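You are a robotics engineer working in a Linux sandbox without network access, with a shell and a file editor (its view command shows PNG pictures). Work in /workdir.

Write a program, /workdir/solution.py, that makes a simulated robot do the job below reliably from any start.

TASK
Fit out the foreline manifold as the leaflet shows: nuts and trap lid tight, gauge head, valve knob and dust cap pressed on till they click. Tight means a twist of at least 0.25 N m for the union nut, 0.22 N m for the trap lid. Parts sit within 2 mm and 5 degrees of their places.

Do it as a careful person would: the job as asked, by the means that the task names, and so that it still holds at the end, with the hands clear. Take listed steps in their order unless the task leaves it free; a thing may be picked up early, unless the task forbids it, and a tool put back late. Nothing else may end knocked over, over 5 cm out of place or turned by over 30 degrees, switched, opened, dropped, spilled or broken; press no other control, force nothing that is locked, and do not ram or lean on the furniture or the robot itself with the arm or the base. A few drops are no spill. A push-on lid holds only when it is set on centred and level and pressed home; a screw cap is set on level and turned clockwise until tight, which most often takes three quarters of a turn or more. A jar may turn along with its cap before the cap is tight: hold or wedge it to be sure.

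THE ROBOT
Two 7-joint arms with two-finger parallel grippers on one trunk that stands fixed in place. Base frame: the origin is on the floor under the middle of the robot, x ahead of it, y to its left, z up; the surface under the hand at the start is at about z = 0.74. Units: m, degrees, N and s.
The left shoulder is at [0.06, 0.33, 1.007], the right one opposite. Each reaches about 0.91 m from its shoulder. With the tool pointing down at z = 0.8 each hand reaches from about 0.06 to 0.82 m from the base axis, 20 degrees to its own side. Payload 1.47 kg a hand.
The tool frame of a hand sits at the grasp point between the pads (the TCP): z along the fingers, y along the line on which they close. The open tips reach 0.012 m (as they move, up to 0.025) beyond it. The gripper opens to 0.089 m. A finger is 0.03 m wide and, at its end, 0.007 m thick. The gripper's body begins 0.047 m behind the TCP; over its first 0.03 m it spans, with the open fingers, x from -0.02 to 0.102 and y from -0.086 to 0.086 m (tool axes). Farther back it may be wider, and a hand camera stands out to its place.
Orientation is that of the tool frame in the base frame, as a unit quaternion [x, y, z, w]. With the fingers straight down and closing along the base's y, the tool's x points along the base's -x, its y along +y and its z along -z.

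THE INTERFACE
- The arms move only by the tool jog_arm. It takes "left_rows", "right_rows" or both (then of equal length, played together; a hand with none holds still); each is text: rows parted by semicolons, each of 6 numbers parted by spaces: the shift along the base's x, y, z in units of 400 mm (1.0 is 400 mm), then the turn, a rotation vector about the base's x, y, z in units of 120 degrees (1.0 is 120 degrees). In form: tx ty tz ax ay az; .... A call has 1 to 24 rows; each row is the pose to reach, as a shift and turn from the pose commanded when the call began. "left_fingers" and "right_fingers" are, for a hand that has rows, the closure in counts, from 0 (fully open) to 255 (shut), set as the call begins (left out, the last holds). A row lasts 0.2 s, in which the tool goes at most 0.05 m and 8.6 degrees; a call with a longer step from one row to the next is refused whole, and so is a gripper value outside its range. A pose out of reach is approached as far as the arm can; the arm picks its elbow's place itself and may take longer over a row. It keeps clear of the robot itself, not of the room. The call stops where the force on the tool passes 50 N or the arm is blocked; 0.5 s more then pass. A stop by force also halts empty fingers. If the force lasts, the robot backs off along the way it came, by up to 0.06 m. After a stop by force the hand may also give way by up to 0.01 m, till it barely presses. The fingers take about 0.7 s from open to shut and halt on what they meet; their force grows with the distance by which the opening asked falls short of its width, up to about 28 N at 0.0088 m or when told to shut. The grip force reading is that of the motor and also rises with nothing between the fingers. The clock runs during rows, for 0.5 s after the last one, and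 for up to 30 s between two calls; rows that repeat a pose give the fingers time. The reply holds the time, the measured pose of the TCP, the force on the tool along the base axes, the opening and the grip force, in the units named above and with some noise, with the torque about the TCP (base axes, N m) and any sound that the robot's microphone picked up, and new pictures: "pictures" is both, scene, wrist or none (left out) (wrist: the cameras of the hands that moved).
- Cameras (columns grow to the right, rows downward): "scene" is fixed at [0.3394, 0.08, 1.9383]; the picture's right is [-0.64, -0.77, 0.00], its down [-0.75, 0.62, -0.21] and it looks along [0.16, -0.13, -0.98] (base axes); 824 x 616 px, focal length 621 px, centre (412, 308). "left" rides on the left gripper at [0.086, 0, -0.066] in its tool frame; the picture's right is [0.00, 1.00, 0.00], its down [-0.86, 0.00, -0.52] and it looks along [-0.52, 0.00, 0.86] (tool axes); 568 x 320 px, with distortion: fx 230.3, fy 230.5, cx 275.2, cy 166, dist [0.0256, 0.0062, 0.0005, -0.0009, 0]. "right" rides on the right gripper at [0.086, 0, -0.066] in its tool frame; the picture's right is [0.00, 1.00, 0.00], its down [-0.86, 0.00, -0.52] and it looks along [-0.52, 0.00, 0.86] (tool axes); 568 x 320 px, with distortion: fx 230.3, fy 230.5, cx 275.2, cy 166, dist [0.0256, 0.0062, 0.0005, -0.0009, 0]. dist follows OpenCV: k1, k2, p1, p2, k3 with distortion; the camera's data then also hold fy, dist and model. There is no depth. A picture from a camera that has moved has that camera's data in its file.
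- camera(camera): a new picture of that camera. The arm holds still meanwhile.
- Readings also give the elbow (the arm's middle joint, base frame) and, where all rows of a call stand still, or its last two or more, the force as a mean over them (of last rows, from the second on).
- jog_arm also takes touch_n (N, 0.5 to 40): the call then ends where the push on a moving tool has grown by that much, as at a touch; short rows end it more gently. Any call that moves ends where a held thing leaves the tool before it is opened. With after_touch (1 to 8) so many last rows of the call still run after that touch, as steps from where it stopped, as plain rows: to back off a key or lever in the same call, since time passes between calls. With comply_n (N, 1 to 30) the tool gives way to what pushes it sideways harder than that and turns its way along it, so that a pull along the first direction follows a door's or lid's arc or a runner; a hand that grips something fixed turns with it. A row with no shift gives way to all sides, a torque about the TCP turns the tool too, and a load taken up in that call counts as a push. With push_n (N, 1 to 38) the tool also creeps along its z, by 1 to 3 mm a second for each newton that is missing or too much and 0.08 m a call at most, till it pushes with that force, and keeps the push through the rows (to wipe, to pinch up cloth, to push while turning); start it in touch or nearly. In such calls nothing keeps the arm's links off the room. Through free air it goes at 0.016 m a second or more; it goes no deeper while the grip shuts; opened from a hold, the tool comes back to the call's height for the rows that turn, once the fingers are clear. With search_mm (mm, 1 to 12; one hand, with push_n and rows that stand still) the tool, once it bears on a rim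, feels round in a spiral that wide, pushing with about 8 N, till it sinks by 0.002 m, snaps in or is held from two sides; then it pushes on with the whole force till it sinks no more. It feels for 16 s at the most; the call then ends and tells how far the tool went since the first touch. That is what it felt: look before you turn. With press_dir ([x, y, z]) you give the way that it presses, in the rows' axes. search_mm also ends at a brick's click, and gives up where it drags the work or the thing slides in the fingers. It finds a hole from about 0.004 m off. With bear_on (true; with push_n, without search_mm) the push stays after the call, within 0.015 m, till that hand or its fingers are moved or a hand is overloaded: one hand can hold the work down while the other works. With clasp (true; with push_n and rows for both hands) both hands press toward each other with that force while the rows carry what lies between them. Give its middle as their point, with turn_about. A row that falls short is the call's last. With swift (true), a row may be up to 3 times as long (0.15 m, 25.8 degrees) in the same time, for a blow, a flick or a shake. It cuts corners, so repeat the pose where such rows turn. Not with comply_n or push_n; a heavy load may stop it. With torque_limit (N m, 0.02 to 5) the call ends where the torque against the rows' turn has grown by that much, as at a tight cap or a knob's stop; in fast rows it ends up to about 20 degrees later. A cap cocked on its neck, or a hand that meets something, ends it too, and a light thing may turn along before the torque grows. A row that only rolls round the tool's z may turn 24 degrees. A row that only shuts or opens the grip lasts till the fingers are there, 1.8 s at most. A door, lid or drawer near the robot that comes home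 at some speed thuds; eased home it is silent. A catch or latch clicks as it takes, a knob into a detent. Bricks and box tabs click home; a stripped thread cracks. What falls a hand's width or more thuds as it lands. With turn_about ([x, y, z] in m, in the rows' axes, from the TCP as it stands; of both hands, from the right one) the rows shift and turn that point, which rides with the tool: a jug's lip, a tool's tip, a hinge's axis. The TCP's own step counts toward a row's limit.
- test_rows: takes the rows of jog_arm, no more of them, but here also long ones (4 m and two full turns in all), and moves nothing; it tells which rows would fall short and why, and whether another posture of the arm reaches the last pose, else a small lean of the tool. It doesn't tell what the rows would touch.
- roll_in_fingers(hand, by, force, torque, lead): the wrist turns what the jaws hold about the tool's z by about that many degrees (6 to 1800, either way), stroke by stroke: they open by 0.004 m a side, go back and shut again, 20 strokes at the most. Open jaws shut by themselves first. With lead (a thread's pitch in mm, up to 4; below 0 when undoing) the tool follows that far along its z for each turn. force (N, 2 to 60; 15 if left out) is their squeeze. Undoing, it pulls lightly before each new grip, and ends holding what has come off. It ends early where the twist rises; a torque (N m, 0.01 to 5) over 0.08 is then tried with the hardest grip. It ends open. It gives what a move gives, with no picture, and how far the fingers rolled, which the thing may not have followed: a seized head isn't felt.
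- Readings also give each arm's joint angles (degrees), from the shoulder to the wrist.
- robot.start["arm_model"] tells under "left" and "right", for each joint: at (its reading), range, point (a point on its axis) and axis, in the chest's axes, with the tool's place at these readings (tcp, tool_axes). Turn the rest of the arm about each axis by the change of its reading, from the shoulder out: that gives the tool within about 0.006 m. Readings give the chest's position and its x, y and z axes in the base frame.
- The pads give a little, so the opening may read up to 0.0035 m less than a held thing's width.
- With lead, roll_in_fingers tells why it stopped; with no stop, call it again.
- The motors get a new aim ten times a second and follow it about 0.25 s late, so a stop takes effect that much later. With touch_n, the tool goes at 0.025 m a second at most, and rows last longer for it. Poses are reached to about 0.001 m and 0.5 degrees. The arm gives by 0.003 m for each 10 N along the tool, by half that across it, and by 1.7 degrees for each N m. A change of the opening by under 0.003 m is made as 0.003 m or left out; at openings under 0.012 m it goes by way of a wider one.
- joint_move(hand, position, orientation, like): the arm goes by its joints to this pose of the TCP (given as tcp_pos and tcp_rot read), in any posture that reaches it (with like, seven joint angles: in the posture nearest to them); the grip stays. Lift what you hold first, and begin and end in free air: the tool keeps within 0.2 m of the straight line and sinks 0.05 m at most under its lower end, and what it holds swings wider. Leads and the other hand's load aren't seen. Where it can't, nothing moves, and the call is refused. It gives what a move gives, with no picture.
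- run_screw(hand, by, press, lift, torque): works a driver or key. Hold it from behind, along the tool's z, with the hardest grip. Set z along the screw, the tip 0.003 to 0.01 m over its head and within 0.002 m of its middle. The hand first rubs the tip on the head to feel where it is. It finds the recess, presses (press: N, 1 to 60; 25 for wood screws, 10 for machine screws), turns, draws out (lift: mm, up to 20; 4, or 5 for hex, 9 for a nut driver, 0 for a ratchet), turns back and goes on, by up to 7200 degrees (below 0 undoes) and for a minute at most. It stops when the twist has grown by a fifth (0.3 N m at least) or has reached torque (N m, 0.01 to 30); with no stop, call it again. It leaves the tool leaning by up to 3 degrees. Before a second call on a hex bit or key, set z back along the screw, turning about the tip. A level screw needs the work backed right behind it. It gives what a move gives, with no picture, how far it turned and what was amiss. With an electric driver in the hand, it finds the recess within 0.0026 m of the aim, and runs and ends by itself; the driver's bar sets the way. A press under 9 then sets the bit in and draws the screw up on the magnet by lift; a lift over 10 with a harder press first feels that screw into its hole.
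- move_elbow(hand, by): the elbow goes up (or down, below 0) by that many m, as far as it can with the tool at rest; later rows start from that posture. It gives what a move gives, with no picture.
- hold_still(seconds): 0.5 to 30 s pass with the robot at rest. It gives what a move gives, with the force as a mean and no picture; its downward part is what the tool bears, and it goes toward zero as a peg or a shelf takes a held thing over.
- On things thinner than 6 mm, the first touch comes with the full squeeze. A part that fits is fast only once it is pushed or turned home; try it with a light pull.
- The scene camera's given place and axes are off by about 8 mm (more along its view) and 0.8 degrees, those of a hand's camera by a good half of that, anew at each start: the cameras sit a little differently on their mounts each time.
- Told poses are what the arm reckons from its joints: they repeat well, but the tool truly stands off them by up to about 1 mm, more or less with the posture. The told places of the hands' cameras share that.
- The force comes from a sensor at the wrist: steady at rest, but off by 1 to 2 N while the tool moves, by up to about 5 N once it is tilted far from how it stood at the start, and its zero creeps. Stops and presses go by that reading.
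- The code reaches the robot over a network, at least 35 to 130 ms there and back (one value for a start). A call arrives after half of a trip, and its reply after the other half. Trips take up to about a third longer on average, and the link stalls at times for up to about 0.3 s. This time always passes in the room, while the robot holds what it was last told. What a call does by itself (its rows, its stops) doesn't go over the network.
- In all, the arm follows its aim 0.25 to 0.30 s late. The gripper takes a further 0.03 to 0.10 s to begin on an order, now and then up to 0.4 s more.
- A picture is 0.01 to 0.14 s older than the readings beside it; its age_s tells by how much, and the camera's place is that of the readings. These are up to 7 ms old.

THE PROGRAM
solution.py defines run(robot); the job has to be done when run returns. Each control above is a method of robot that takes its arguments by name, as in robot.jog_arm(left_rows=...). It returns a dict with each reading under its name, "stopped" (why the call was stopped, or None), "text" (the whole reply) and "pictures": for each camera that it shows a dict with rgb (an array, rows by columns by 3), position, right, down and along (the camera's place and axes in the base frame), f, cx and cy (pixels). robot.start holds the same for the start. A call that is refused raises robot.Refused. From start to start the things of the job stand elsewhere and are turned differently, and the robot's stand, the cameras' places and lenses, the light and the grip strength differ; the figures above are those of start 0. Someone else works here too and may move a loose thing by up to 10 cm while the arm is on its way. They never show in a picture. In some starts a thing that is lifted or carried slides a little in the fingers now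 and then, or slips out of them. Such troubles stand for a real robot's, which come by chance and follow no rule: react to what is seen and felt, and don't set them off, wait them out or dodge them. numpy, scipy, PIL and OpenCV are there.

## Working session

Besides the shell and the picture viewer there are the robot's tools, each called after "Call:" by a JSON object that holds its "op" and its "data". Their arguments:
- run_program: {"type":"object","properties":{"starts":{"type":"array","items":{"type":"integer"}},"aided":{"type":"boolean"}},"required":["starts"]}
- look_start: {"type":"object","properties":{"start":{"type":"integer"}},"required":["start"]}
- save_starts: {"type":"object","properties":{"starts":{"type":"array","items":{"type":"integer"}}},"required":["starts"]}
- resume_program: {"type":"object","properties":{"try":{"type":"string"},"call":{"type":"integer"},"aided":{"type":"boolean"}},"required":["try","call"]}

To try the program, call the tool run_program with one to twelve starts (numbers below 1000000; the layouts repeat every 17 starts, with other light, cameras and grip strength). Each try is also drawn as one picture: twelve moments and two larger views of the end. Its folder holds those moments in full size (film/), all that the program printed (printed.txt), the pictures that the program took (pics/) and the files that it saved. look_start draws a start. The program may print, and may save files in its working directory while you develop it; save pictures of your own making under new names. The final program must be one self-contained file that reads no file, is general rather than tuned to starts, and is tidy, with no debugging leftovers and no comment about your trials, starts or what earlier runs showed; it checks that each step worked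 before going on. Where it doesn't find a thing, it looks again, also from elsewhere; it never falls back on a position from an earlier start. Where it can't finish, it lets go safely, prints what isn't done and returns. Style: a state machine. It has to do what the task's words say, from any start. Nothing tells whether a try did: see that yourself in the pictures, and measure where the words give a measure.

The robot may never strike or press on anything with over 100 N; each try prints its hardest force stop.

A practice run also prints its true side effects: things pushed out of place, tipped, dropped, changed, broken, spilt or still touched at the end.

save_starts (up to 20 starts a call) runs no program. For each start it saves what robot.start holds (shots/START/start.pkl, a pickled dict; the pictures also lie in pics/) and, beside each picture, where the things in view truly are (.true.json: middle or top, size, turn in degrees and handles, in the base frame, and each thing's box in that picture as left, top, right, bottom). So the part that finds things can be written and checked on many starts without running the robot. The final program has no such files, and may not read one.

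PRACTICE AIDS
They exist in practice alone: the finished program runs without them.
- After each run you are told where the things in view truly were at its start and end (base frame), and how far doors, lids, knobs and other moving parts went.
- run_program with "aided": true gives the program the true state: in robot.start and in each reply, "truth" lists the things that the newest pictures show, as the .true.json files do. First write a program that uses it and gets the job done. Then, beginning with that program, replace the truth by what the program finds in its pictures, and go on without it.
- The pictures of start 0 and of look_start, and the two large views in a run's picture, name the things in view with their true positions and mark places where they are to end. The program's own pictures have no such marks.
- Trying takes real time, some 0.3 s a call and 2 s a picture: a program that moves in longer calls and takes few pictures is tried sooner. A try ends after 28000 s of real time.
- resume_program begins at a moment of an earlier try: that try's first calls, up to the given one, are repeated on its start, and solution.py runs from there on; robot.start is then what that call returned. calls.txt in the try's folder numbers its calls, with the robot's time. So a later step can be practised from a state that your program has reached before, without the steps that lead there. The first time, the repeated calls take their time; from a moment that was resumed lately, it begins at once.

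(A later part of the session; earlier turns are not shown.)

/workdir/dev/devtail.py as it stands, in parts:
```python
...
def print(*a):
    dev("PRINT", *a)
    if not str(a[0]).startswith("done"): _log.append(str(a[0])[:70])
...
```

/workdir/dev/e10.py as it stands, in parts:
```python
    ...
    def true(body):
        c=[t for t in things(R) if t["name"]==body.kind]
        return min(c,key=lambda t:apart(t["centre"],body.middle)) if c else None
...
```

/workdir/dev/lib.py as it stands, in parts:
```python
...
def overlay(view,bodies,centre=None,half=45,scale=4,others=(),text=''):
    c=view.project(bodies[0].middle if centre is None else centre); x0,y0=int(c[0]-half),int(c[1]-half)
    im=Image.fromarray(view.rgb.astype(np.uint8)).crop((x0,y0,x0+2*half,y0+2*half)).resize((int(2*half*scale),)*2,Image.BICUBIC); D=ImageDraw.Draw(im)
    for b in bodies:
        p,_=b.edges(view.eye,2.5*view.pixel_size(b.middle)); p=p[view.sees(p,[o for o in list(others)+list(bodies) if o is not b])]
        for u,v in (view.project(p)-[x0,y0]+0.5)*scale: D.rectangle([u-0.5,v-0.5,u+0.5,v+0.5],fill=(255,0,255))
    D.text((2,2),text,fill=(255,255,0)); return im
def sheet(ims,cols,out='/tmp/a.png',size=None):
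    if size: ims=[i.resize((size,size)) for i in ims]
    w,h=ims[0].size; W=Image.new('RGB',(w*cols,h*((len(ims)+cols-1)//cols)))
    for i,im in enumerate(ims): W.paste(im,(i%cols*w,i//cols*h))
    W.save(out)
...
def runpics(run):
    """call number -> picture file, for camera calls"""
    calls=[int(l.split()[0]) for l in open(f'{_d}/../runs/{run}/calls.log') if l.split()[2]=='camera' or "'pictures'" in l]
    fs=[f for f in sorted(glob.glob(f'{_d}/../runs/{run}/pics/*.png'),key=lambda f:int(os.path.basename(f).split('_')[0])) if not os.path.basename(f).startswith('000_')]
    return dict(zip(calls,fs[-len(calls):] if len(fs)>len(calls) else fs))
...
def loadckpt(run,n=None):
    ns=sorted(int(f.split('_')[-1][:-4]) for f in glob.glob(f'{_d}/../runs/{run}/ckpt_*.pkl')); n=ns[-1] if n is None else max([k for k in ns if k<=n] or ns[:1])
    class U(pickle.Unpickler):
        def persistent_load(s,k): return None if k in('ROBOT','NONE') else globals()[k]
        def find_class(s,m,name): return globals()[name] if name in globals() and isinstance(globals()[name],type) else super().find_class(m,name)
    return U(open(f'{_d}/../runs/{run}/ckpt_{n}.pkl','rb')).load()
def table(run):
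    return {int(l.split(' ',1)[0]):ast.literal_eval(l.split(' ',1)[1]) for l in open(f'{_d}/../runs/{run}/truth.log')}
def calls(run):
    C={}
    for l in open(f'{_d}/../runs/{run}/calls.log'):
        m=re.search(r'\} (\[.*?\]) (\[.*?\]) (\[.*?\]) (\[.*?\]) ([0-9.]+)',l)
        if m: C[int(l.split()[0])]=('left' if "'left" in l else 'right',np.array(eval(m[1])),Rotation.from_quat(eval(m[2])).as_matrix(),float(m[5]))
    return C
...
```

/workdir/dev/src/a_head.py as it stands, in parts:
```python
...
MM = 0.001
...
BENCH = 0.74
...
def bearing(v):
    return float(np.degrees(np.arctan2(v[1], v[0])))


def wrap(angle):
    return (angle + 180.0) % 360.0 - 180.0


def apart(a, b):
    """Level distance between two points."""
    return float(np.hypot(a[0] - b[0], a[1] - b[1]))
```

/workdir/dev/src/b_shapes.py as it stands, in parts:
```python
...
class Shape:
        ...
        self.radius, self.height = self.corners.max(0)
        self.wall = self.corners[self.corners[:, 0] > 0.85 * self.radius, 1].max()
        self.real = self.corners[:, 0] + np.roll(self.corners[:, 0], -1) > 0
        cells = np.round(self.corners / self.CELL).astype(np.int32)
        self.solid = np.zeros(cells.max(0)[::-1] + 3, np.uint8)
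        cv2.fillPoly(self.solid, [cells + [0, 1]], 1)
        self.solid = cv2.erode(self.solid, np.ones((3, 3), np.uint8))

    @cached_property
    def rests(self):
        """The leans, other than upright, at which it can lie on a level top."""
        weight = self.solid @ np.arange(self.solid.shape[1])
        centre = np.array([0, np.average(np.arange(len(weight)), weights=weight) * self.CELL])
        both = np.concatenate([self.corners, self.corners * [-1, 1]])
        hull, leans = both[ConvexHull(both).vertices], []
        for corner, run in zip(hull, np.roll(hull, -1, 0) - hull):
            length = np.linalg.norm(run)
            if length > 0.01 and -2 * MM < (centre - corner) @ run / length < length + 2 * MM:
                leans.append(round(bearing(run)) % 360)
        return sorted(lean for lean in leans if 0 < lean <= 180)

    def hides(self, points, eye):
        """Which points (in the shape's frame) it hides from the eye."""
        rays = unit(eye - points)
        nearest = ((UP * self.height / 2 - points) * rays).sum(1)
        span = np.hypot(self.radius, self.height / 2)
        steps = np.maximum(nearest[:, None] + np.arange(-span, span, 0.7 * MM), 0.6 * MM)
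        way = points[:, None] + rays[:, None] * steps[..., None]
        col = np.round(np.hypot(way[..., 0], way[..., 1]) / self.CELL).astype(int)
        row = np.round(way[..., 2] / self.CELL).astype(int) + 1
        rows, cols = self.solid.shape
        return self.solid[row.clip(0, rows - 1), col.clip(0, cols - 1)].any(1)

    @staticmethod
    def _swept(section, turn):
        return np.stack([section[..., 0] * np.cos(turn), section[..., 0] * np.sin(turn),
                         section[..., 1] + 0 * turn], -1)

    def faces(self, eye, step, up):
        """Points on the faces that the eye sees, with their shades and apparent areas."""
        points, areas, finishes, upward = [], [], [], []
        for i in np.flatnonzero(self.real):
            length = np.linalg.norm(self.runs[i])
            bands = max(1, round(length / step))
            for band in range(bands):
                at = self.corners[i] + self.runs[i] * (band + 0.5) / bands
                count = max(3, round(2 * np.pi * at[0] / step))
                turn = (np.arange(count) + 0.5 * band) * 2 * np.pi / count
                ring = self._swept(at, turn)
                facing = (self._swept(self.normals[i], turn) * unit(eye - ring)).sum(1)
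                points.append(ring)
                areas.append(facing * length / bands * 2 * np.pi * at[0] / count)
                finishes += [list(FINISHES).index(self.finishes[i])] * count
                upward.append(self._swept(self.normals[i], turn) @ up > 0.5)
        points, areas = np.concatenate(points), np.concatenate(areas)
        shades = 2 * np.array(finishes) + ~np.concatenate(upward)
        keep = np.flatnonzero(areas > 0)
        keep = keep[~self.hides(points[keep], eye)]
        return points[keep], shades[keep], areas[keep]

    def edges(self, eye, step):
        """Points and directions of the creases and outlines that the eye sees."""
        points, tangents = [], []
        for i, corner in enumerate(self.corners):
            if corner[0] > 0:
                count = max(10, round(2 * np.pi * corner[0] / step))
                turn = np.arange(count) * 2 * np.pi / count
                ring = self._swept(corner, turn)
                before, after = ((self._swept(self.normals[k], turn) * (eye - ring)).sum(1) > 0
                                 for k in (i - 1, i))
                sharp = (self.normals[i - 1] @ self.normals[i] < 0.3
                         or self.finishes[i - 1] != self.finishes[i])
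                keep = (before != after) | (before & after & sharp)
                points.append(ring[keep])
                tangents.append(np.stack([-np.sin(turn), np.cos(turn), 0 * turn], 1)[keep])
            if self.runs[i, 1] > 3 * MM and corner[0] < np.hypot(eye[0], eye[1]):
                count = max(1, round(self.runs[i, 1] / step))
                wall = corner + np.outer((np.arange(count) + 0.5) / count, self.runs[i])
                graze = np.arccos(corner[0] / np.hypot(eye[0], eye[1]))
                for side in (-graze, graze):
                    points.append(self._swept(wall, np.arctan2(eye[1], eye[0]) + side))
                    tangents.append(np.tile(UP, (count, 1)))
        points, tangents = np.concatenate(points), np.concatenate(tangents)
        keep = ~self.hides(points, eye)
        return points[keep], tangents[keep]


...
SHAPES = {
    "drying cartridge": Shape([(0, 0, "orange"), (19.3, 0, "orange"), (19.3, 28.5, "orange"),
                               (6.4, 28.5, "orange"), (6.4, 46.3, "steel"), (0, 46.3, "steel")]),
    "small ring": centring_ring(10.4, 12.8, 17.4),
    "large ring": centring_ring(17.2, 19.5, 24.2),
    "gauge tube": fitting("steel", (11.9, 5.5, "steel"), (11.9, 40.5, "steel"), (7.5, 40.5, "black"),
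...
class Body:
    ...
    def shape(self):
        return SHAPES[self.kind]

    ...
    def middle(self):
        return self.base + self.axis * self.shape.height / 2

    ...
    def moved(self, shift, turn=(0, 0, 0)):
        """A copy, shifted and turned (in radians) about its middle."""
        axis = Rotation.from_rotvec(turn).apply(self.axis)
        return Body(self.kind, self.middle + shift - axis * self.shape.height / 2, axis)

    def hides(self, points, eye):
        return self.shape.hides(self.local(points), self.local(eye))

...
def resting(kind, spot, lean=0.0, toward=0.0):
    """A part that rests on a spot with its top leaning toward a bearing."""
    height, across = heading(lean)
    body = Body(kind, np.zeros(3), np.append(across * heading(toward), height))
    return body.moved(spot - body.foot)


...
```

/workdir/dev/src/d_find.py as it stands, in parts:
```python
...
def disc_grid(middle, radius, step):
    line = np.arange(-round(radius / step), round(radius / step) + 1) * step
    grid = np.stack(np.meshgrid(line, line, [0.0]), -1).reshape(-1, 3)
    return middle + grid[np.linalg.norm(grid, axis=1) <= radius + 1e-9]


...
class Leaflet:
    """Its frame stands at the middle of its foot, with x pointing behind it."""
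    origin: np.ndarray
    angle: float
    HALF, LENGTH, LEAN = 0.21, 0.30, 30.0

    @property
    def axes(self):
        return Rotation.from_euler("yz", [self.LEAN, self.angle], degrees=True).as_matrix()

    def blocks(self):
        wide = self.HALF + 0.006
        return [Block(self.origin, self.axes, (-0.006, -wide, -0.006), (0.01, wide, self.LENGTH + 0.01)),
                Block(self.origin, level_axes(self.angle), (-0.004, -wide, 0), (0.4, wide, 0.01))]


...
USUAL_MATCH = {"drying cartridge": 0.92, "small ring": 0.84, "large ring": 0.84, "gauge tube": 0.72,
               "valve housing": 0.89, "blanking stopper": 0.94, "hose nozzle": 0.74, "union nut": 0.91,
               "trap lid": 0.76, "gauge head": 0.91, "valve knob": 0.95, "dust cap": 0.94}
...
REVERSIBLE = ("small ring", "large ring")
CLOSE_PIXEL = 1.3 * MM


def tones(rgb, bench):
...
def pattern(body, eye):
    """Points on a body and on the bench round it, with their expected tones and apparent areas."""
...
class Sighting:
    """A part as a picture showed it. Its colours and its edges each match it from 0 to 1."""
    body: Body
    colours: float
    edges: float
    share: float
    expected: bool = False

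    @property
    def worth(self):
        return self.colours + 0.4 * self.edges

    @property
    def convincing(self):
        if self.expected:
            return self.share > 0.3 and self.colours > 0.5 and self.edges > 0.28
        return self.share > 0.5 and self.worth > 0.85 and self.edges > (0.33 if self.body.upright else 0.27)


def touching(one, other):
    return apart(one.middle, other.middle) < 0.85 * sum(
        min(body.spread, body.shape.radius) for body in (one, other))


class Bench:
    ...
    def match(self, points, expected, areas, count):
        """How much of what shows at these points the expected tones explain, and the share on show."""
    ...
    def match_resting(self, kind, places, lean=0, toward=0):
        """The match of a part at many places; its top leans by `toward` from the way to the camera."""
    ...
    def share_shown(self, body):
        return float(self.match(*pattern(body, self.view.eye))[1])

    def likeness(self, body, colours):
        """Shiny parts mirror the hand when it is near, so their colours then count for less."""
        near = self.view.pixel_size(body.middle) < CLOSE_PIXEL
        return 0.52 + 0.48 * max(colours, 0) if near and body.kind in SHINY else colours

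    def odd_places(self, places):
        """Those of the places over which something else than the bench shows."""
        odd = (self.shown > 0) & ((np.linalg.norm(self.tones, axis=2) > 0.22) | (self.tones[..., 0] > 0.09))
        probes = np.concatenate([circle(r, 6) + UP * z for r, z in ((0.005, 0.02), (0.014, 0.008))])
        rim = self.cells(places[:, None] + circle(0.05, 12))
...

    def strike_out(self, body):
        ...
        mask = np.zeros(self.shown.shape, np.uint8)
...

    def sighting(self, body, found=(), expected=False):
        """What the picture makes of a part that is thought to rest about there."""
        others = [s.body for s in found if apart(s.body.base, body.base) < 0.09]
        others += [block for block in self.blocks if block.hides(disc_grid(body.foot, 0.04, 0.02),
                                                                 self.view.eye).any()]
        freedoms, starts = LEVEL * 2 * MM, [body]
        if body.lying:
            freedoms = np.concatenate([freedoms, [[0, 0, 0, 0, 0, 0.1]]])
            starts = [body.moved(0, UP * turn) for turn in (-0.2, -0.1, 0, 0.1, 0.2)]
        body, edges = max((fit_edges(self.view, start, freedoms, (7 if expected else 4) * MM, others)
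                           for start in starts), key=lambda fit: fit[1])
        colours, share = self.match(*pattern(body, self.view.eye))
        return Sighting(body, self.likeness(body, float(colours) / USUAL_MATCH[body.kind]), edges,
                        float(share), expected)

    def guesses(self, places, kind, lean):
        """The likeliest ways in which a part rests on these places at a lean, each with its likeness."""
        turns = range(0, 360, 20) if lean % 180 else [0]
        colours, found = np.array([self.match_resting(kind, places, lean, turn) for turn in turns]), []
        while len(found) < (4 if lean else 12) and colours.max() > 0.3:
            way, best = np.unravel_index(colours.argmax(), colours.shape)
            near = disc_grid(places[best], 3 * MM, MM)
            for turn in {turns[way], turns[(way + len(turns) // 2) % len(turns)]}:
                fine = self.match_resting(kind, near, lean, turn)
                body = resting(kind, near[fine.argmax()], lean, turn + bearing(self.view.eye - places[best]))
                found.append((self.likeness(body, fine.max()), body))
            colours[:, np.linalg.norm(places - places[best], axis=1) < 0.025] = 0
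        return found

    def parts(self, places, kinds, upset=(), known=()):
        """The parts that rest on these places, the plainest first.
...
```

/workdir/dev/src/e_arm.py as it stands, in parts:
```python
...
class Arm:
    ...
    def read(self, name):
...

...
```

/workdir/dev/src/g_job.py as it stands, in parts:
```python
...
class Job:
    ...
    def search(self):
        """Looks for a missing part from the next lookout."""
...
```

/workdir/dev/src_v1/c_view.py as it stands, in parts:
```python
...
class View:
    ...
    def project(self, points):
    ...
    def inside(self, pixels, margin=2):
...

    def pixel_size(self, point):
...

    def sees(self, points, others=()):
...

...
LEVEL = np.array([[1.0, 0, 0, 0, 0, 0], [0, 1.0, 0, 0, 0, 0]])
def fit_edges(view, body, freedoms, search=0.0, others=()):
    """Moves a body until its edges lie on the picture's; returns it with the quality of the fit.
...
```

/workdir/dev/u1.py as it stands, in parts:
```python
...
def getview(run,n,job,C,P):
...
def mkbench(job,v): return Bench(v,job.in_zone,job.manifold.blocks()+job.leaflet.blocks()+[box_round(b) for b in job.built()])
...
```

```bash
cd /workdir/dev; cat > u2.py <<'EOF'
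from u1 import *
def data(runs):
    out=[]
    for run in runs:
        for l in open(f'../runs/{run}/log.txt'):
            m=re.search(r'DATA (\d+) (.*?) (\[.*?\]) (\d+) (\S+) ',l)
            if m: out.append((run,int(m[1]),m[2],eval(m[3]),int(m[4]),float(m[5])))
    return out
RUNS=[f'020_start{s}' for s in (34,36,37,40,41,45)]
if __name__=='__main__':
    ims=[]; cache={}
    for run,n,kind,xy,lean,b in data(RUNS):
        if lean==0 or not any(k in kind for k in sys.argv[1:]): continue
        if run not in cache: cache[run]=calls(run),runpics(run),loadckpt(run)
        C,P,job=cache[run]
        if n not in P: continue
        v=getview(run,n,job,C,P); body=resting(kind,np.array([*xy,BENCH]),lean,b)
        ims.append(overlay(v,[body],half=int(0.04/v.pixel_size(body.middle))+1,scale=6,text=f'{run[-2:]} {n}'))
    print(len(ims)); sheet(ims[:32],8,size=200)
EOF
python u2.py tube knob head
```

```text
33
```

View /tmp/a.png

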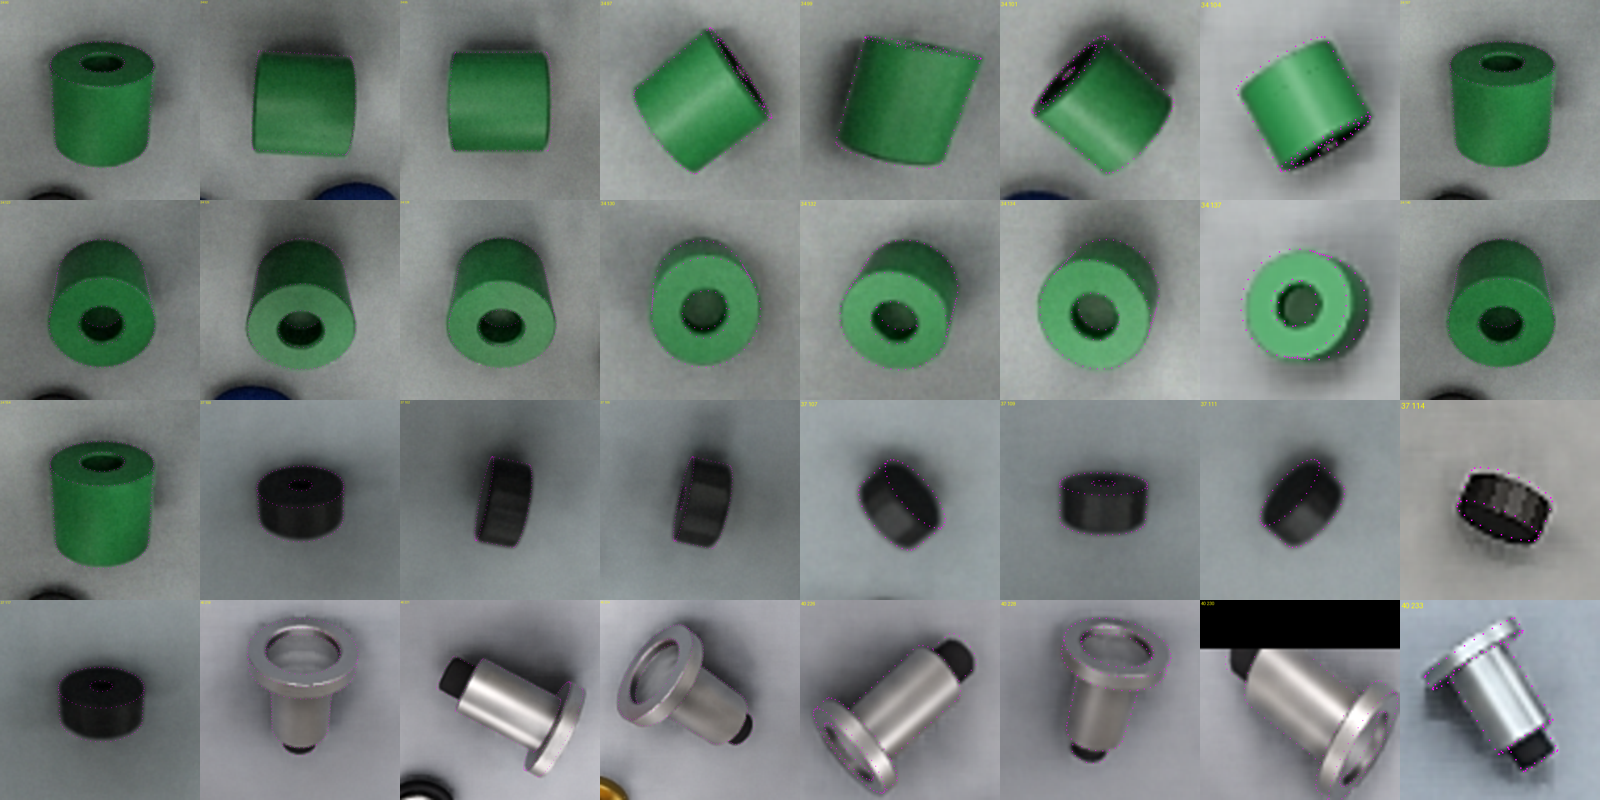

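```bash
cd /workdir/dev; cat > u3.py <<'EOF'
from u2 import *
from multiprocessing import Pool
cache={}
def one(d):
    run,n,kind,xy,lean,b=d
    if run not in cache: cache[run]=calls(run),runpics(run),loadckpt(run)
    C,P,job=cache[run]
    if n not in P: return None
    v=getview(run,n,job,C,P); true=resting(kind,np.array([*xy,BENCH]),lean,b); B=mkbench(job,v); t=time.time()
    pl=disc_grid(true.foot,0.07,4*MM); pl=pl[v.inside(v.project(pl))]; share=B.share_shown(true)
    S=[s for s in B.parts(pl,list(USUAL_MATCH),{kind}) if apart(s.body.middle,true.middle)<0.02]
    ok=any(s.body.kind==kind and s.body.axis@true.axis>0.95 and apart(s.body.middle,true.middle)<0.006 for s in S)
    return d,ok,share,v.pixel_size(true.middle)*1e3,[(s.body.kind,round(s.body.lean),round(wrap(bearing(s.body.axis)-b)) if s.body.lying else '',round(apart(s.body.middle,true.middle)*1e3,1),round(s.colours,2),round(s.edges,2)) for s in S],time.time()-t
if __name__=='__main__':
    D=[d for d in data(RUNS) if any(k in d[2] for k in sys.argv[1:] or [''])]
    with Pool(2) as p: R=[r for r in p.map(one,D,chunksize=8) if r]
    for d,ok,share,px,S,t in R:
        if not ok: print(d[0][-2:],d[1],d[2],d[4],'share %.2f px %.1f'%(share,px),S,'%.1fs'%t)
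    print(sum(r[1] for r in R),len(R),np.mean([r[5] for r in R]))
EOF
time python u3.py
```

```text
34 95 gauge head 90 share 1.00 px 0.7 [('gauge head', 90, 180, 0.9, 0.99, 0.61)] 0.5s
34 104 gauge head 90 share 1.00 px 1.5 [('gauge head', 90, -91, 1.9, 0.97, 0.44)] 0.4s
36 123 union nut 90 share 1.00 px 0.7 [('union nut', 90, -179, 0.1, 0.86, 0.45)] 1.4s
36 125 union nut 90 share 1.00 px 0.6 [('union nut', 90, 180, 1.2, 0.94, 0.63)] 1.4s
36 133 union nut 90 share 1.00 px 1.2 [('union nut', 90, 180, 0.5, 0.84, 0.46)] 1.2s
36 141 union nut 90 share 1.00 px 0.7 [('union nut', 90, -180, 0.0, 0.86, 0.46)] 1.3s
36 189 union nut 90 share 1.00 px 0.7 [('union nut', 90, -180, 0.0, 0.86, 0.45)] 1.7s
37 105 valve knob 90 share 1.00 px 0.7 [('valve knob', 90, -180, 0.3, 0.94, 0.43)] 0.5s
37 109 valve knob 90 share 1.00 px 1.1 [('valve knob', 90, 178, 0.9, 0.93, 0.47)] 0.4s
37 170 drying cartridge 90 share 1.00 px 0.6 [] 3.5s
37 173 drying cartridge 90 share 1.00 px 0.6 [] 2.7s
37 175 drying cartridge 90 share 1.00 px 1.1 [('drying cartridge', 90, -180, 17.3, 0.87, 0.46)] 0.7s
37 182 drying cartridge 90 share 1.00 px 1.9 [('drying cartridge', 126, -105, 11.2, 0.87, 0.4)] 0.5s
40 100 union nut 90 share 1.00 px 0.7 [('union nut', 90, -179, 0.0, 0.87, 0.43)] 0.8s
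40 117 union nut 90 share 1.00 px 0.7 [('union nut', 90, 178, 0.6, 0.88, 0.41)] 0.8s
40 219 gauge tube 103 share 1.00 px 0.8 [] 4.7s
40 224 gauge tube 103 share 1.00 px 0.7 [] 5.7s
40 228 gauge tube 103 share 1.00 px 1.1 [] 1.5s
40 236 gauge tube 103 share 1.00 px 0.8 [] 5.0s
41 142 drying cartridge 90 share 1.00 px 0.7 [] 3.5s
41 144 drying cartridge 90 share 1.00 px 1.2 [] 2.6s
45 149 drying cartridge 90 share 1.00 px 1.6 [('drying cartridge', 90, 179, 17.0, 0.85, 0.54)] 0.6s
91 113 0.935808918117422
real	0m59.451s
user	1m52.694s
sys	0m0.986s
```

```bash
cd /workdir/dev; python u2.py nut; cp /tmp/a.png /tmp/b.png; python u2.py cartridge
```

```text
34
24
```

View /tmp/b.png

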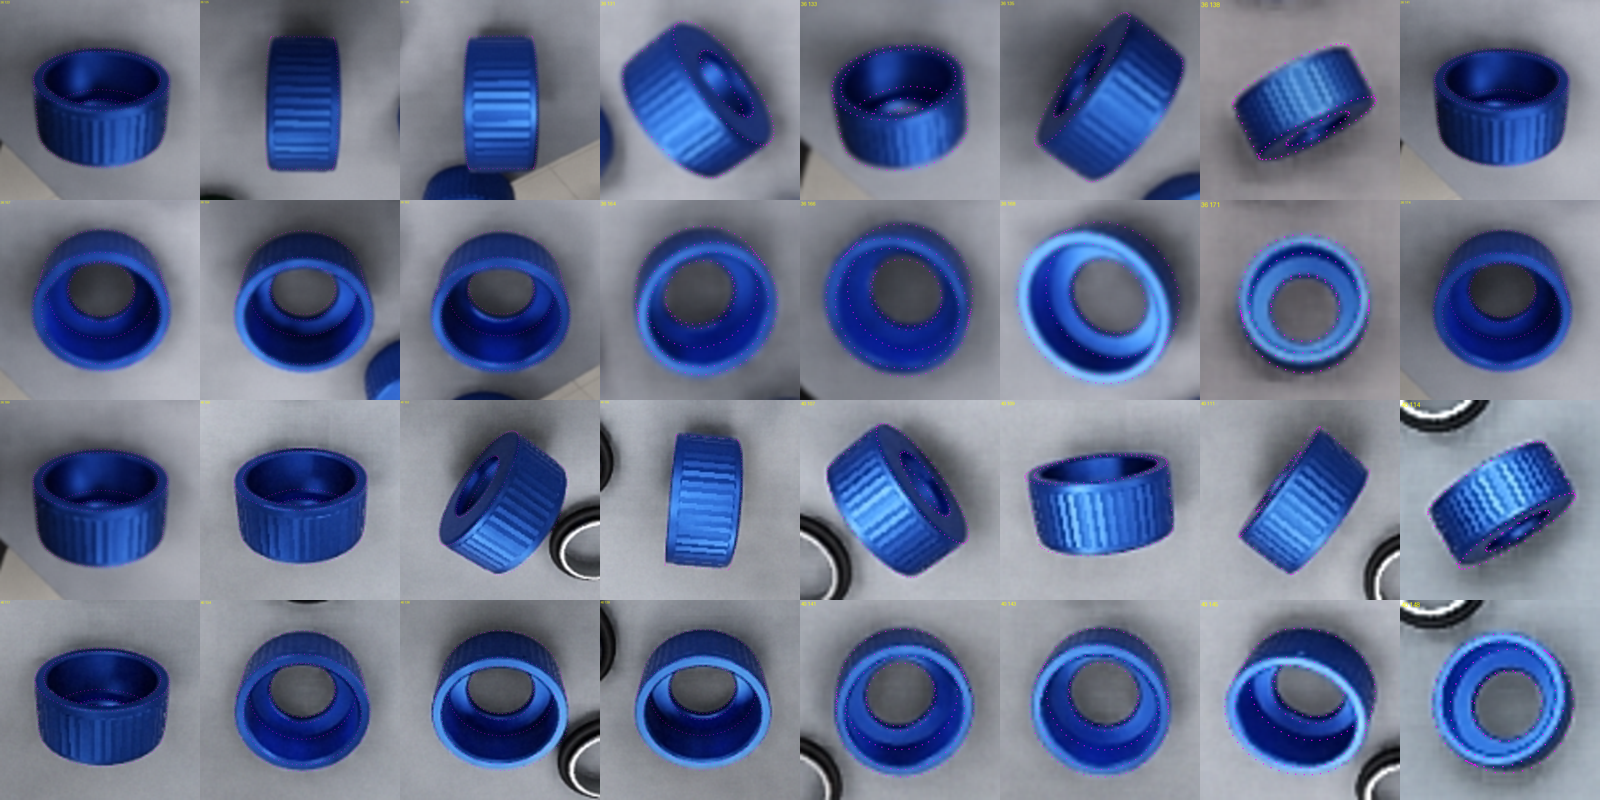

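View /tmp/a.png

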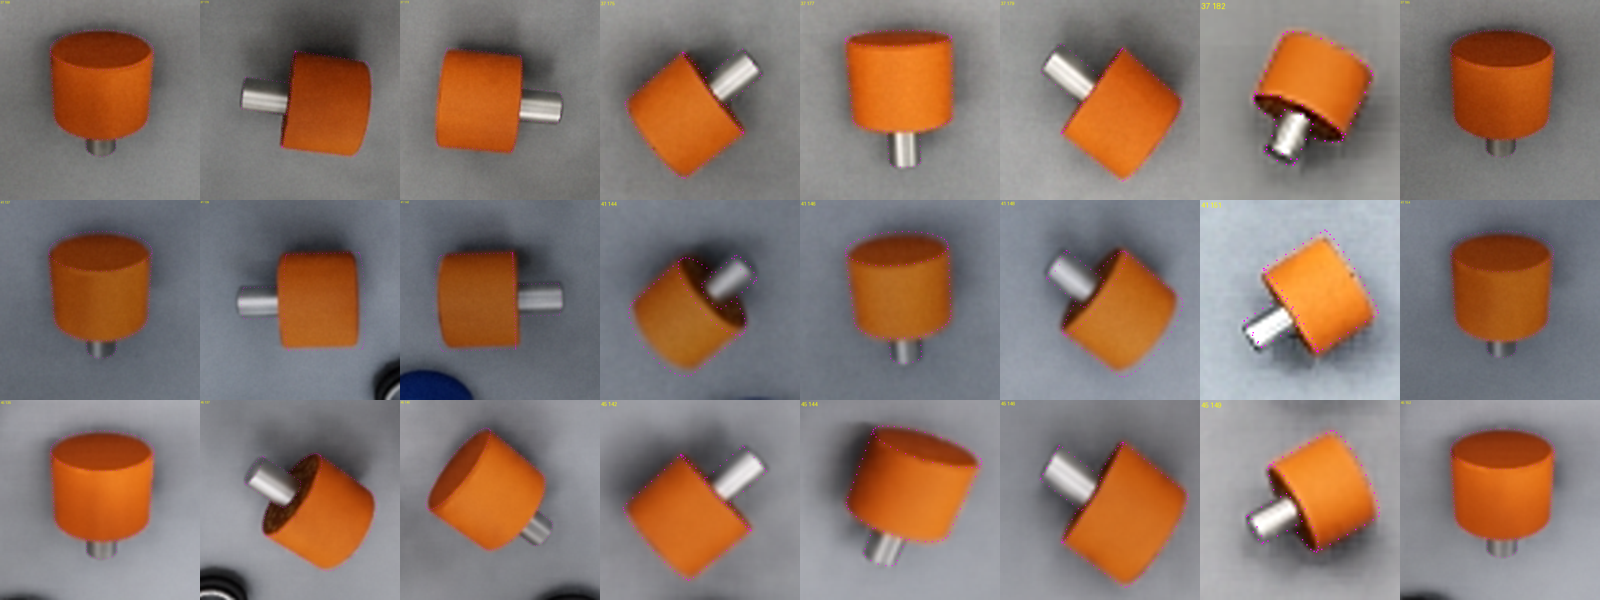

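```bash
cd /workdir/dev; cat > u4.py <<'EOF'
from u2 import *
run='019_start21'; C,P=calls(run),runpics(run); ims=[]
for n in [n for n in P if 800<n<1100]:
    job=loadckpt(run,n); 
    for a in job.arms: a.__dict__.setdefault('parked',False)
    v=getview(run,n,job,C,P); T=table(run); t=[t for k in sorted(T) if k<=n for t in T[k] if 'knob' in t[0]]
    if not t: continue
    t=t[-1]
    if t[1][2]>0.76: continue
    body=resting('valve knob',np.array([*t[1][:2],BENCH]),t[2])
    if not v.sees(body.middle[None]).all(): continue
    v.rgb=np.clip((v.rgb/255)**0.55*330,0,255)
    c=v.project(body.middle); h=int(0.025/v.pixel_size(body.middle))+1
    im=Image.fromarray(v.rgb.astype(np.uint8)).crop((int(c[0]-h),int(c[1]-h),int(c[0]+h),int(c[1]+h))).resize((200,200),Image.BICUBIC); ImageDraw.Draw(im).text((2,2),f'{n} {t[2]}',fill=(255,0,0)); ims.append(im)
run='020_start37'; C,P,job=calls(run),runpics(run),loadckpt(run)
for r,n,kind,xy,lean,b in data([run]):
    if 'knob' in kind and n in P:
        v=getview(run,n,job,C,P); body=resting(kind,np.array([*xy,BENCH]),lean,b); v.rgb=np.clip((v.rgb/255)**0.55*330,0,255)
        c=v.project(body.middle); h=int(0.025/v.pixel_size(body.middle))+1
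        im=Image.fromarray(v.rgb.astype(np.uint8)).crop((int(c[0]-h),int(c[1]-h),int(c[0]+h),int(c[1]+h))).resize((200,200),Image.BICUBIC); ImageDraw.Draw(im).text((2,2),f'{n} {lean}',fill=(255,0,0)); ims.append(im)
print(len(ims)); sheet(ims[-24:],8)
EOF
python u4.py
```

```text
19
```

View /tmp/a.png

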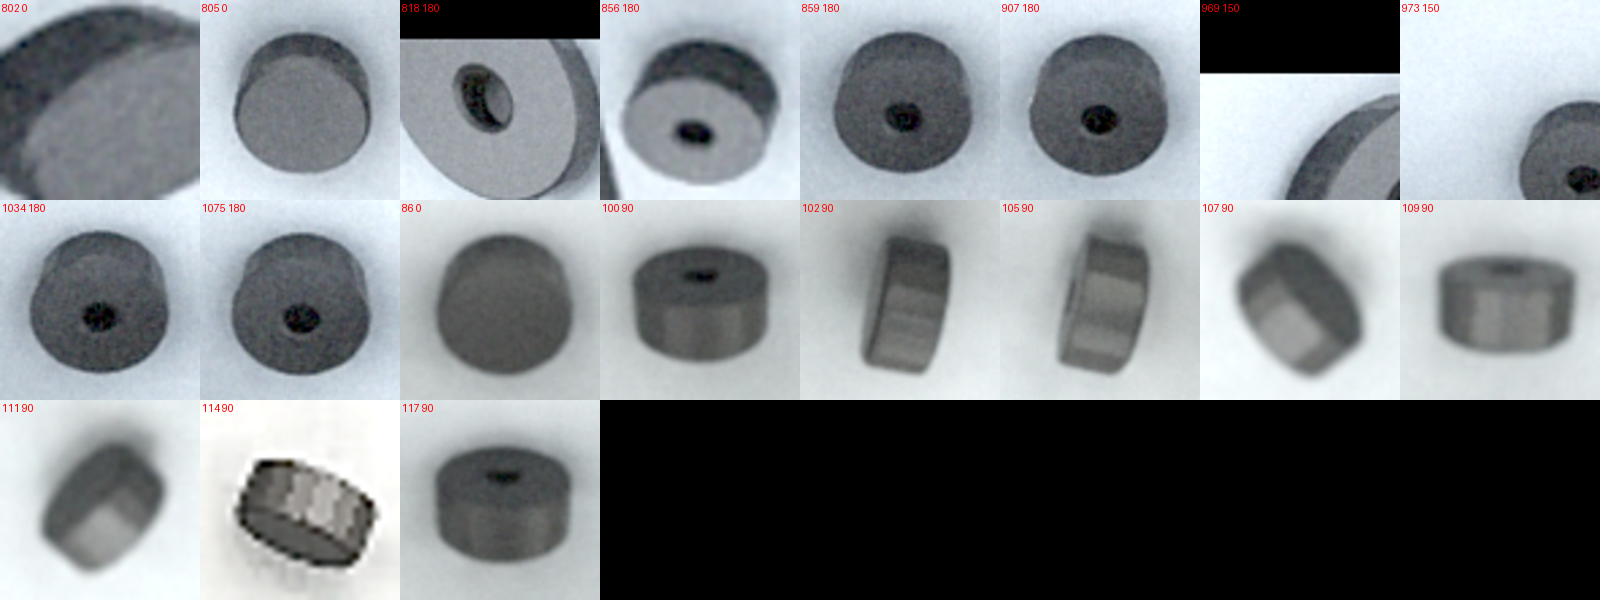

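```bash
cd /workdir/dev; cp -r src src_v2
python - <<'EOF'
import re
p='src/d_find.py'; s=open(p).read()
old=s[s.index('    def sighting(self, body, found=(), expected=False):'):]
new='''    @cached_property
    def crests(self):
        """For each of eight directions: how much the picture shows an edge that runs that way."""
        smooth = cv2.GaussianBlur(self.view.rgb, (0, 0), 0.9)
        down, right = np.gradient(smooth, axis=(0, 1)) / (smooth.mean(2, keepdims=True) + 60)
        maps = []
        for across, along in map(heading, np.arange(8) * 22.5):
            contrast = np.linalg.norm(down * across - right * along, axis=2)
            strength = contrast / (contrast + 0.08)
            maps.append(np.pad(strength - cv2.GaussianBlur(strength, (0, 0), 3.0), 1))
        return np.array(maps)

    def match_edges(self, body, shifts):
        """How well a body's edges lie on the picture's at many shifts."""
        points, tangents = body.edges(self.view.eye, 2 * MM)
        run = self.view.project(points + tangents * MM) - self.view.project(points)
        ways = np.round(np.degrees(np.arctan2(run[:, 1], run[:, 0])) / 22.5).astype(int) % 8
        cells = self.cells(points + shifts[:, None])
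        return (self.crests[(ways, *cells)] * self.shown[cells]).mean(1)

    def poses_near(self, guess):
        """The likeliest places and directions of an upset part round a rough guess."""
        kind, lean, shifts, found = guess.kind, round(guess.lean), disc_grid(0, 13 * MM, 1.3 * MM), []
        for turn in range(0, 360, 10) if guess.lying else [0]:
            body = resting(kind, guess.foot, lean, turn + bearing(self.view.eye - guess.foot))
            edges = self.match_edges(body, shifts)
            best = np.argsort(edges)[-25:]
            scores = 2.5 * edges[best] + self.likeness(body, self.match_resting(kind, guess.foot + shifts[best],
                                                                                lean, turn))
            found.append((scores.max(), body.moved(shifts[best[scores.argmax()]])))
        peaks = [entry for k, entry in enumerate(found)
                 if all(entry[0] >= found[(k + side) % len(found)][0] for side in (-2, -1, 1, 2))]
        return [body for _, body in sorted(peaks, key=lambda entry: -entry[0])[:3]]

    def sighting(self, body, found=(), expected=False):
        """What the picture makes of a part that is thought to rest about there."""
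        others = [s.body for s in found if apart(s.body.base, body.base) < 0.09]
        others += [block for block in self.blocks if block.hides(disc_grid(body.foot, 0.04, 0.02),
                                                                 self.view.eye).any()]
        freedoms = np.concatenate([LEVEL * 2 * MM, [[0, 0, 0, 0, 0, 0.1 * body.lying]]])
        body, edges = fit_edges(self.view, body, freedoms, (7 if expected else 4) * MM, others)
        colours, share = self.match(*pattern(body, self.view.eye))
        length = len(body.edges(self.view.eye, MM)[0]) * MM / (2 * np.pi * body.shape.radius)
        return Sighting(body, float(self.likeness(body, colours / USUAL_MATCH[body.kind])), edges,
                        float(share), expected, length)

    def guesses(self, places, kind, lean, least):
        """The likeliest ways in which a part rests on these places at a lean, each with its likeness."""
        turns = range(0, 360, 20) if lean % 180 else [0]
        colours, found = np.array([self.match_resting(kind, places, lean, turn) for turn in turns]), []
        while len(found) < (4 if lean else 12) and colours.max() > least:
            way, best = np.unravel_index(colours.argmax(), colours.shape)
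            near = disc_grid(places[best], 3 * MM, MM)
            fine = self.match_resting(kind, near, lean, turns[way])
            body = resting(kind, near[fine.argmax()], lean, turns[way] + bearing(self.view.eye - places[best]))
            found.append((self.likeness(body, fine.max()), body))
            colours[:, np.linalg.norm(places - places[best], axis=1) < 0.025] = 0
        return found

    def parts(self, places, kinds, upset=(), known=()):
        """The parts that rest on these places, the plainest first.

        Only the upset kinds are also sought lying or upside down. The known parts are expected.
        """
        places, found = self.odd_places(places), []
        guesses = [(self.sighting(body, expected=True).colours, body) for body in known]
        for kind in kinds if len(places) else ():
            tumbled = kind in upset and kind not in REVERSIBLE
            for lean in [0] + SHAPES[kind].rests * tumbled:
                guesses += self.guesses(places, kind, lean, 0.1 if tumbled else 0.3)
        guesses = sorted((guess for guess in guesses if guess[0] > 0.5), key=lambda guess: -guess[0])
        while guesses:
            plainest, first = guesses[0]
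            near = [body for score, body in guesses
                    if touching(body, first) and (score > plainest - 0.2 or body in known)]
            rivals = [self.sighting(pose, found, body in known) for body in near
                      for pose in ([body] if body.upright or body in known else self.poses_near(body))]
            rivals = [rival for rival in rivals if rival.convincing]
            guesses = [guess for guess in guesses if guess[1] not in near]
            if rivals:
                best = max(rivals, key=lambda rival: rival.worth + 0.04 * rival.expected)
                twins = [rival for rival in rivals if rival.body.kind == best.body.kind]
                found.append(max(twins, key=lambda twin: twin.evidence))
                self.strike_out(found[-1].body)
                guesses = [guess for guess in guesses if not touching(guess[1], found[-1].body)]
        return found
'''
s=s.replace(old,new)
s=s.replace('''    expected: bool = False

''','''    expected: bool = False
    edge_length: float = 1.0

''')
s=s.replace('''    @property
    def convincing(self):''','''    @property
    def evidence(self):
        """Tells poses of one part apart: each edge that shows speaks for a pose, each other one against it."""
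        return self.colours + EW * (self.edges - EB) * self.edge_length + 0.01 * self.expected

    @property
    def convincing(self):''')
s=s.replace("return 0.52 + 0.48 * max(colours, 0) if","return 0.52 + 0.48 * np.maximum(colours, 0) if")
s=s.replace("CLOSE_PIXEL = 1.3 * MM\n","CLOSE_PIXEL = 1.3 * MM\nEW, EB = 0.5, 0.2\n")
open(p,'w').write(s)
EOF
time python u3.py
```

```text
34 99 gauge head 90 share 1.00 px 1.1 [('gauge head', 90, 180, 0.9, 1.02, 0.52)] 0.7s
36 125 union nut 90 share 1.00 px 0.6 [('union nut', 90, 180, 1.2, 0.94, 0.63)] 1.4s
36 138 union nut 90 share 1.00 px 1.4 [('union nut', 90, -179, 1.3, 0.92, 0.59)] 1.2s
37 105 valve knob 90 share 1.00 px 0.7 [('valve knob', 90, -180, 0.3, 0.94, 0.42)] 0.5s
37 109 valve knob 90 share 1.00 px 1.1 [('valve knob', 90, 178, 0.8, 0.93, 0.46)] 0.6s
37 175 drying cartridge 90 share 1.00 px 1.1 [('drying cartridge', 90, -180, 17.3, 0.87, 0.46)] 1.3s
40 105 union nut 90 share 1.00 px 0.7 [('union nut', 90, 180, 0.9, 1.0, 0.63)] 0.6s
40 111 union nut 90 share 1.00 px 1.1 [('union nut', 90, 180, 0.4, 0.98, 0.56)] 0.6s
40 219 gauge tube 103 share 1.00 px 0.8 [] 2.4s
40 236 gauge tube 103 share 1.00 px 0.8 [] 2.4s
103 113 1.060587017937044
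real	1m4.859s
user	2m4.922s
sys	0m1.016s
```

```bash
cd /workdir/dev; cat > u5.py <<'EOF'
from u2 import *
run,n=sys.argv[1],int(sys.argv[2]); d=[d for d in data([run]) if d[1]==n][0]; _,n,kind,xy,lean,b=d
C,P,job=calls(run),runpics(run),loadckpt(run); v=getview(run,n,job,C,P); true=resting(kind,np.array([*xy,BENCH]),lean,b); B=mkbench(job,v)
pl=disc_grid(true.foot,0.07,4*MM); pl=B.odd_places(pl[v.inside(v.project(pl))]); print('nearest odd',min(apart(p,true.foot) for p in pl))
f=lambda b:(round(b.lean),round(wrap(bearing(b.axis)-bearing(true.axis))),round(apart(b.middle,true.middle)*1e3,1))
s=B.sighting(true); print('true',round(s.colours,2),round(s.edges,2),round(s.evidence,3),B.match_edges(true,np.zeros((1,3))))
for L in [0]+SHAPES[kind].rests:
    for sc,g in B.guesses(pl,kind,L,0.1):
        print(round(sc,2),f(g),[(f(s.body),round(s.colours,2),round(s.edges,2),round(s.evidence,3)) for s in map(B.sighting,B.poses_near(g))] if L else '')
EOF
python u5.py 020_start37 175; python u5.py 020_start40 219; python u5.py 020_start36 138; python -c "
from lib import *
print({k:s.rests for k,s in SHAPES.items()})"
```

```text
nearest odd 0.0
true 0.88 0.53 1.277 [0.1934]
0.78 (0, 179, 10.0) 
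0.3 (0, 179, 26.1) 
0.86 (90, -176, 18.0) [((90, -180, 17.3), 0.87, 0.46, np.float64(1.174)), ((90, -95, 10.4), 0.78, 0.35, np.float64(0.953)), ((90, 92, 12.2), 0.79, 0.24, np.float64(0.837))]
0.56 (90, 69, 18.1) [((90, 97, 13.0), 0.82, 0.22, np.float64(0.844)), ((90, -3, 8.0), 0.53, 0.35, np.float64(0.712)), ((90, -73, 6.6), 0.63, 0.18, np.float64(0.605))]
0.44 (90, -39, 9.4) [((90, 0, 0.6), 0.88, 0.53, np.float64(1.284)), ((90, -92, 10.5), 0.77, 0.32, np.float64(0.904)), ((90, -39, 5.6), 0.7, 0.2, np.float64(0.699))]
0.28 (90, -86, 26.2) [((90, -94, 10.5), 0.78, 0.35, np.float64(0.949)), ((90, -125, 14.7), 0.63, 0.17, np.float64(0.606)), ((90, -28, 10.6), 0.67, 0.15, np.float64(0.62))]
0.85 (126, 86, 10.8) [((126, -12, 1.5), 0.78, 0.32, np.float64(0.913)), ((126, 95, 9.7), 0.8, 0.34, np.float64(0.962)), ((126, -101, 10.2), 0.79, 0.24, np.float64(0.835))]
0.66 (126, -112, 20.6) [((126, -95, 12.6), 0.76, 0.24, np.float64(0.799)), ((126, -163, 15.1), 0.76, 0.25, np.float64(0.81)), ((126, 136, 8.5), 0.66, 0.17, np.float64(0.619))]
0.44 (126, -37, 12.0) [((126, -10, 1.5), 0.76, 0.32, np.float64(0.891)), ((126, 82, 4.5), 0.59, 0.16, np.float64(0.543)), ((126, -120, 10.5), 0.46, 0.16, np.float64(0.419))]
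0.86 (180, 66, 9.2) [((180, 68, 9.6), 0.84, 0.22, np.float64(0.861))]
0.23 (180, 68, 19.8) [((180, 68, 13.0), 0.69, 0.23, np.float64(0.719))]
nearest odd 0.0
true 0.67 0.4 1.012 [0.1237]
0.83 (103, 1, 21.8) [((103, 2, 30.8), 0.79, 0.11, np.float64(0.644)), ((103, -99, 21.8), 0.64, 0.08, np.float64(0.43)), ((103, -161, 27.8), 0.65, 0.06, np.float64(0.408))]
0.67 (103, 92, 66.6) [((103, 152, 74.6), 0.71, 0.19, np.float64(0.68)), ((103, -68, 77.1), 0.72, 0.13, np.float64(0.618)), ((103, 11, 81.4), 0.69, 0.23, np.float64(0.739))]
0.67 (103, -52, 22.8) [((103, -20, 25.8), 0.74, 0.14, np.float64(0.636)), ((103, 90, 31.9), 0.65, 0.06, np.float64(0.454)), ((103, -141, 31.4), 0.62, 0.08, np.float64(0.409))]
0.65 (103, 163, 4.5) [((103, 0, 0.0), 0.67, 0.4, np.float64(1.012)), ((103, -178, 3.6), 0.61, 0.17, np.float64(0.552)), ((103, 101, 10.1), 0.63, 0.11, np.float64(0.504))]
0.85 (180, -179, 18.2) [((180, -179, 18.6), 0.83, 0.06, np.float64(0.598))]
0.79 (180, -146, 72.6) [((180, -145, 82.2), 0.89, 0.17, np.float64(0.828))]
0.74 (180, 168, 22.6) [((180, 169, 21.9), 0.73, 0.06, np.float64(0.507))]
0.7 (180, -177, 3.6) [((180, -178, 7.6), 0.74, 0.09, np.float64(0.569))]
nearest odd 0.0
true 0.96 0.55 1.387 [0.1734]
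0.81 (0, 125, 71.6) 
0.32 (0, 125, 6.4) 
0.24 (0, 125, 15.0) 
0.98 (90, -1, 1.0) [((90, -179, 1.3), 0.92, 0.59, np.float64(1.443)), ((90, 1, 1.3), 0.95, 0.55, np.float64(1.371))]
0.66 (90, 140, 69.0) [((90, 150, 67.7), 0.53, 0.35, np.float64(0.73)), ((90, 10, 68.5), 0.43, 0.26, np.float64(0.504)), ((90, -49, 68.9), 0.45, 0.28, np.float64(0.547))]
0.33 (90, 56, 70.9) [((90, -171, 83.9), 0.47, 0.28, np.float64(0.576)), ((90, 77, 74.9), 0.35, 0.32, np.float64(0.498)), ((90, 26, 81.7), 0.41, 0.25, np.float64(0.472))]
0.3 (90, 24, 22.5) [((90, 10, 11.6), 0.68, 0.35, np.float64(0.854)), ((90, -168, 13.9), 0.58, 0.36, np.float64(0.791)), ((90, -90, 13.5), 0.3, 0.26, np.float64(0.366))]
0.57 (180, -21, 71.6) [((180, -21, 81.4), 0.74, 0.38, np.float64(1.095))]
0.37 (180, -22, 8.1) [((180, -22, 0.9), 0.34, 0.3, np.float64(0.525))]
0.22 (180, -20, 14.9) [((180, -20, 0.9), 0.34, 0.29, np.float64(0.514))]
{'drying cartridge': [90, 126, 180], 'small ring': [180], 'large ring': [180], 'gauge tube': [103, 180], 'valve housing': [105], 'blanking stopper': [111, 180], 'hose nozzle': [106, 180], 'union nut': [90, 180], 'trap lid': [90, 129, 180], 'gauge head': [90, 180], 'valve knob': [90, 180], 'dust cap': [90, 180], 'port': [90, 180], 'trap': [90, 180]}
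```

```bash
cd /workdir/dev; python - <<'EOF'
p='src/d_find.py'; s=open(p).read()
a=s.index('    def poses_near(self, guess):'); b=s.index('    def sighting(self, body')
s=s[:a]+'''    def poses_near(self, kind, place, lean):
        """The likeliest ways in which a part rests at a lean near a place, led by its edges."""
        shifts, found = disc_grid(0, 0.024, 1.5 * MM), []
        for turn in range(0, 360, 10) if lean % 180 else [0]:
            body = resting(kind, place, lean, turn + bearing(self.view.eye - place))
            edges = self.match_edges(body, shifts)
            best = np.argsort(edges)[-25:]
            colours = self.match_resting(kind, place + shifts[best], lean, turn)
            scores = 2.5 * edges[best] + self.likeness(body, colours)
            found.append((scores.max(), body.moved(shifts[best[scores.argmax()]])))
        peaks = [entry for k, entry in enumerate(found)
                 if all(entry[0] >= found[(k + side) % len(found)][0] for side in (-2, -1, 1, 2))]
        return [body for _, body in sorted(peaks, key=lambda entry: -entry[0])[:3]]

'''+s[b:]
a=s.index('        places, found = self.odd_places(places), []\n        guesses = [(self.sighting'); b=s.index('            rivals = [rival for rival in rivals if rival.convincing]')
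s=s[:a]+'''        places, found = self.odd_places(places), []
        tumbled = [kind for kind in kinds if kind in upset and kind not in REVERSIBLE]
        guesses = [(self.sighting(body, expected=True).colours, body) for body in known]
        for kind in kinds if len(places) else ():
            for lean in [0] + SHAPES[kind].rests * (kind in tumbled):
                guesses += self.guesses(places, kind, lean)
        guesses = sorted((guess for guess in guesses if guess[0] > 0.5), key=lambda guess: -guess[0])
        while guesses:
            plainest, first = guesses[0]
            near = [body for score, body in guesses
                    if touching(body, first) and (score > plainest - 0.2 or body in known)]
            poses = [body for body in near if body in known or body.kind not in tumbled]
            for kind, place in {body.kind: body.foot for body in near[::-1] if body.kind in tumbled}.items():
                poses += [pose for lean in [0, *SHAPES[kind].rests] for pose in self.poses_near(kind, place, lean)]
            rivals = [self.sighting(body, found, body in known) for body in poses]
'''+s[b:]
s=s.replace("def guesses(self, places, kind, lean, least):","def guesses(self, places, kind, lean):").replace("colours.max() > least:","colours.max() > 0.3:")
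open(p,'w').write(s)
EOF
time python u3.py
```

```text
34 99 gauge head 90 share 1.00 px 1.1 [('gauge head', 90, 180, 0.9, 1.02, 0.52)] 0.9s
36 125 union nut 90 share 1.00 px 0.6 [('union nut', 90, 180, 1.2, 0.94, 0.63)] 1.8s
36 138 union nut 90 share 1.00 px 1.4 [('union nut', 90, -179, 1.3, 0.92, 0.59)] 1.5s
36 220 gauge tube 0 share 1.00 px 0.7 [] 2.7s
37 109 valve knob 90 share 1.00 px 1.1 [('valve knob', 90, 178, 0.9, 0.93, 0.45)] 0.7s
40 111 union nut 90 share 1.00 px 1.1 [('union nut', 90, 180, 0.4, 0.98, 0.56)] 0.9s
40 219 gauge tube 103 share 1.00 px 0.8 [] 2.9s
40 236 gauge tube 103 share 1.00 px 0.8 [] 2.0s
45 146 drying cartridge 90 share 1.00 px 1.1 [('drying cartridge', 90, -180, 17.4, 0.87, 0.47)] 1.5s
104 113 1.376185294801155
real	1m24.346s
user	2m41.157s
sys	0m1.134s
```

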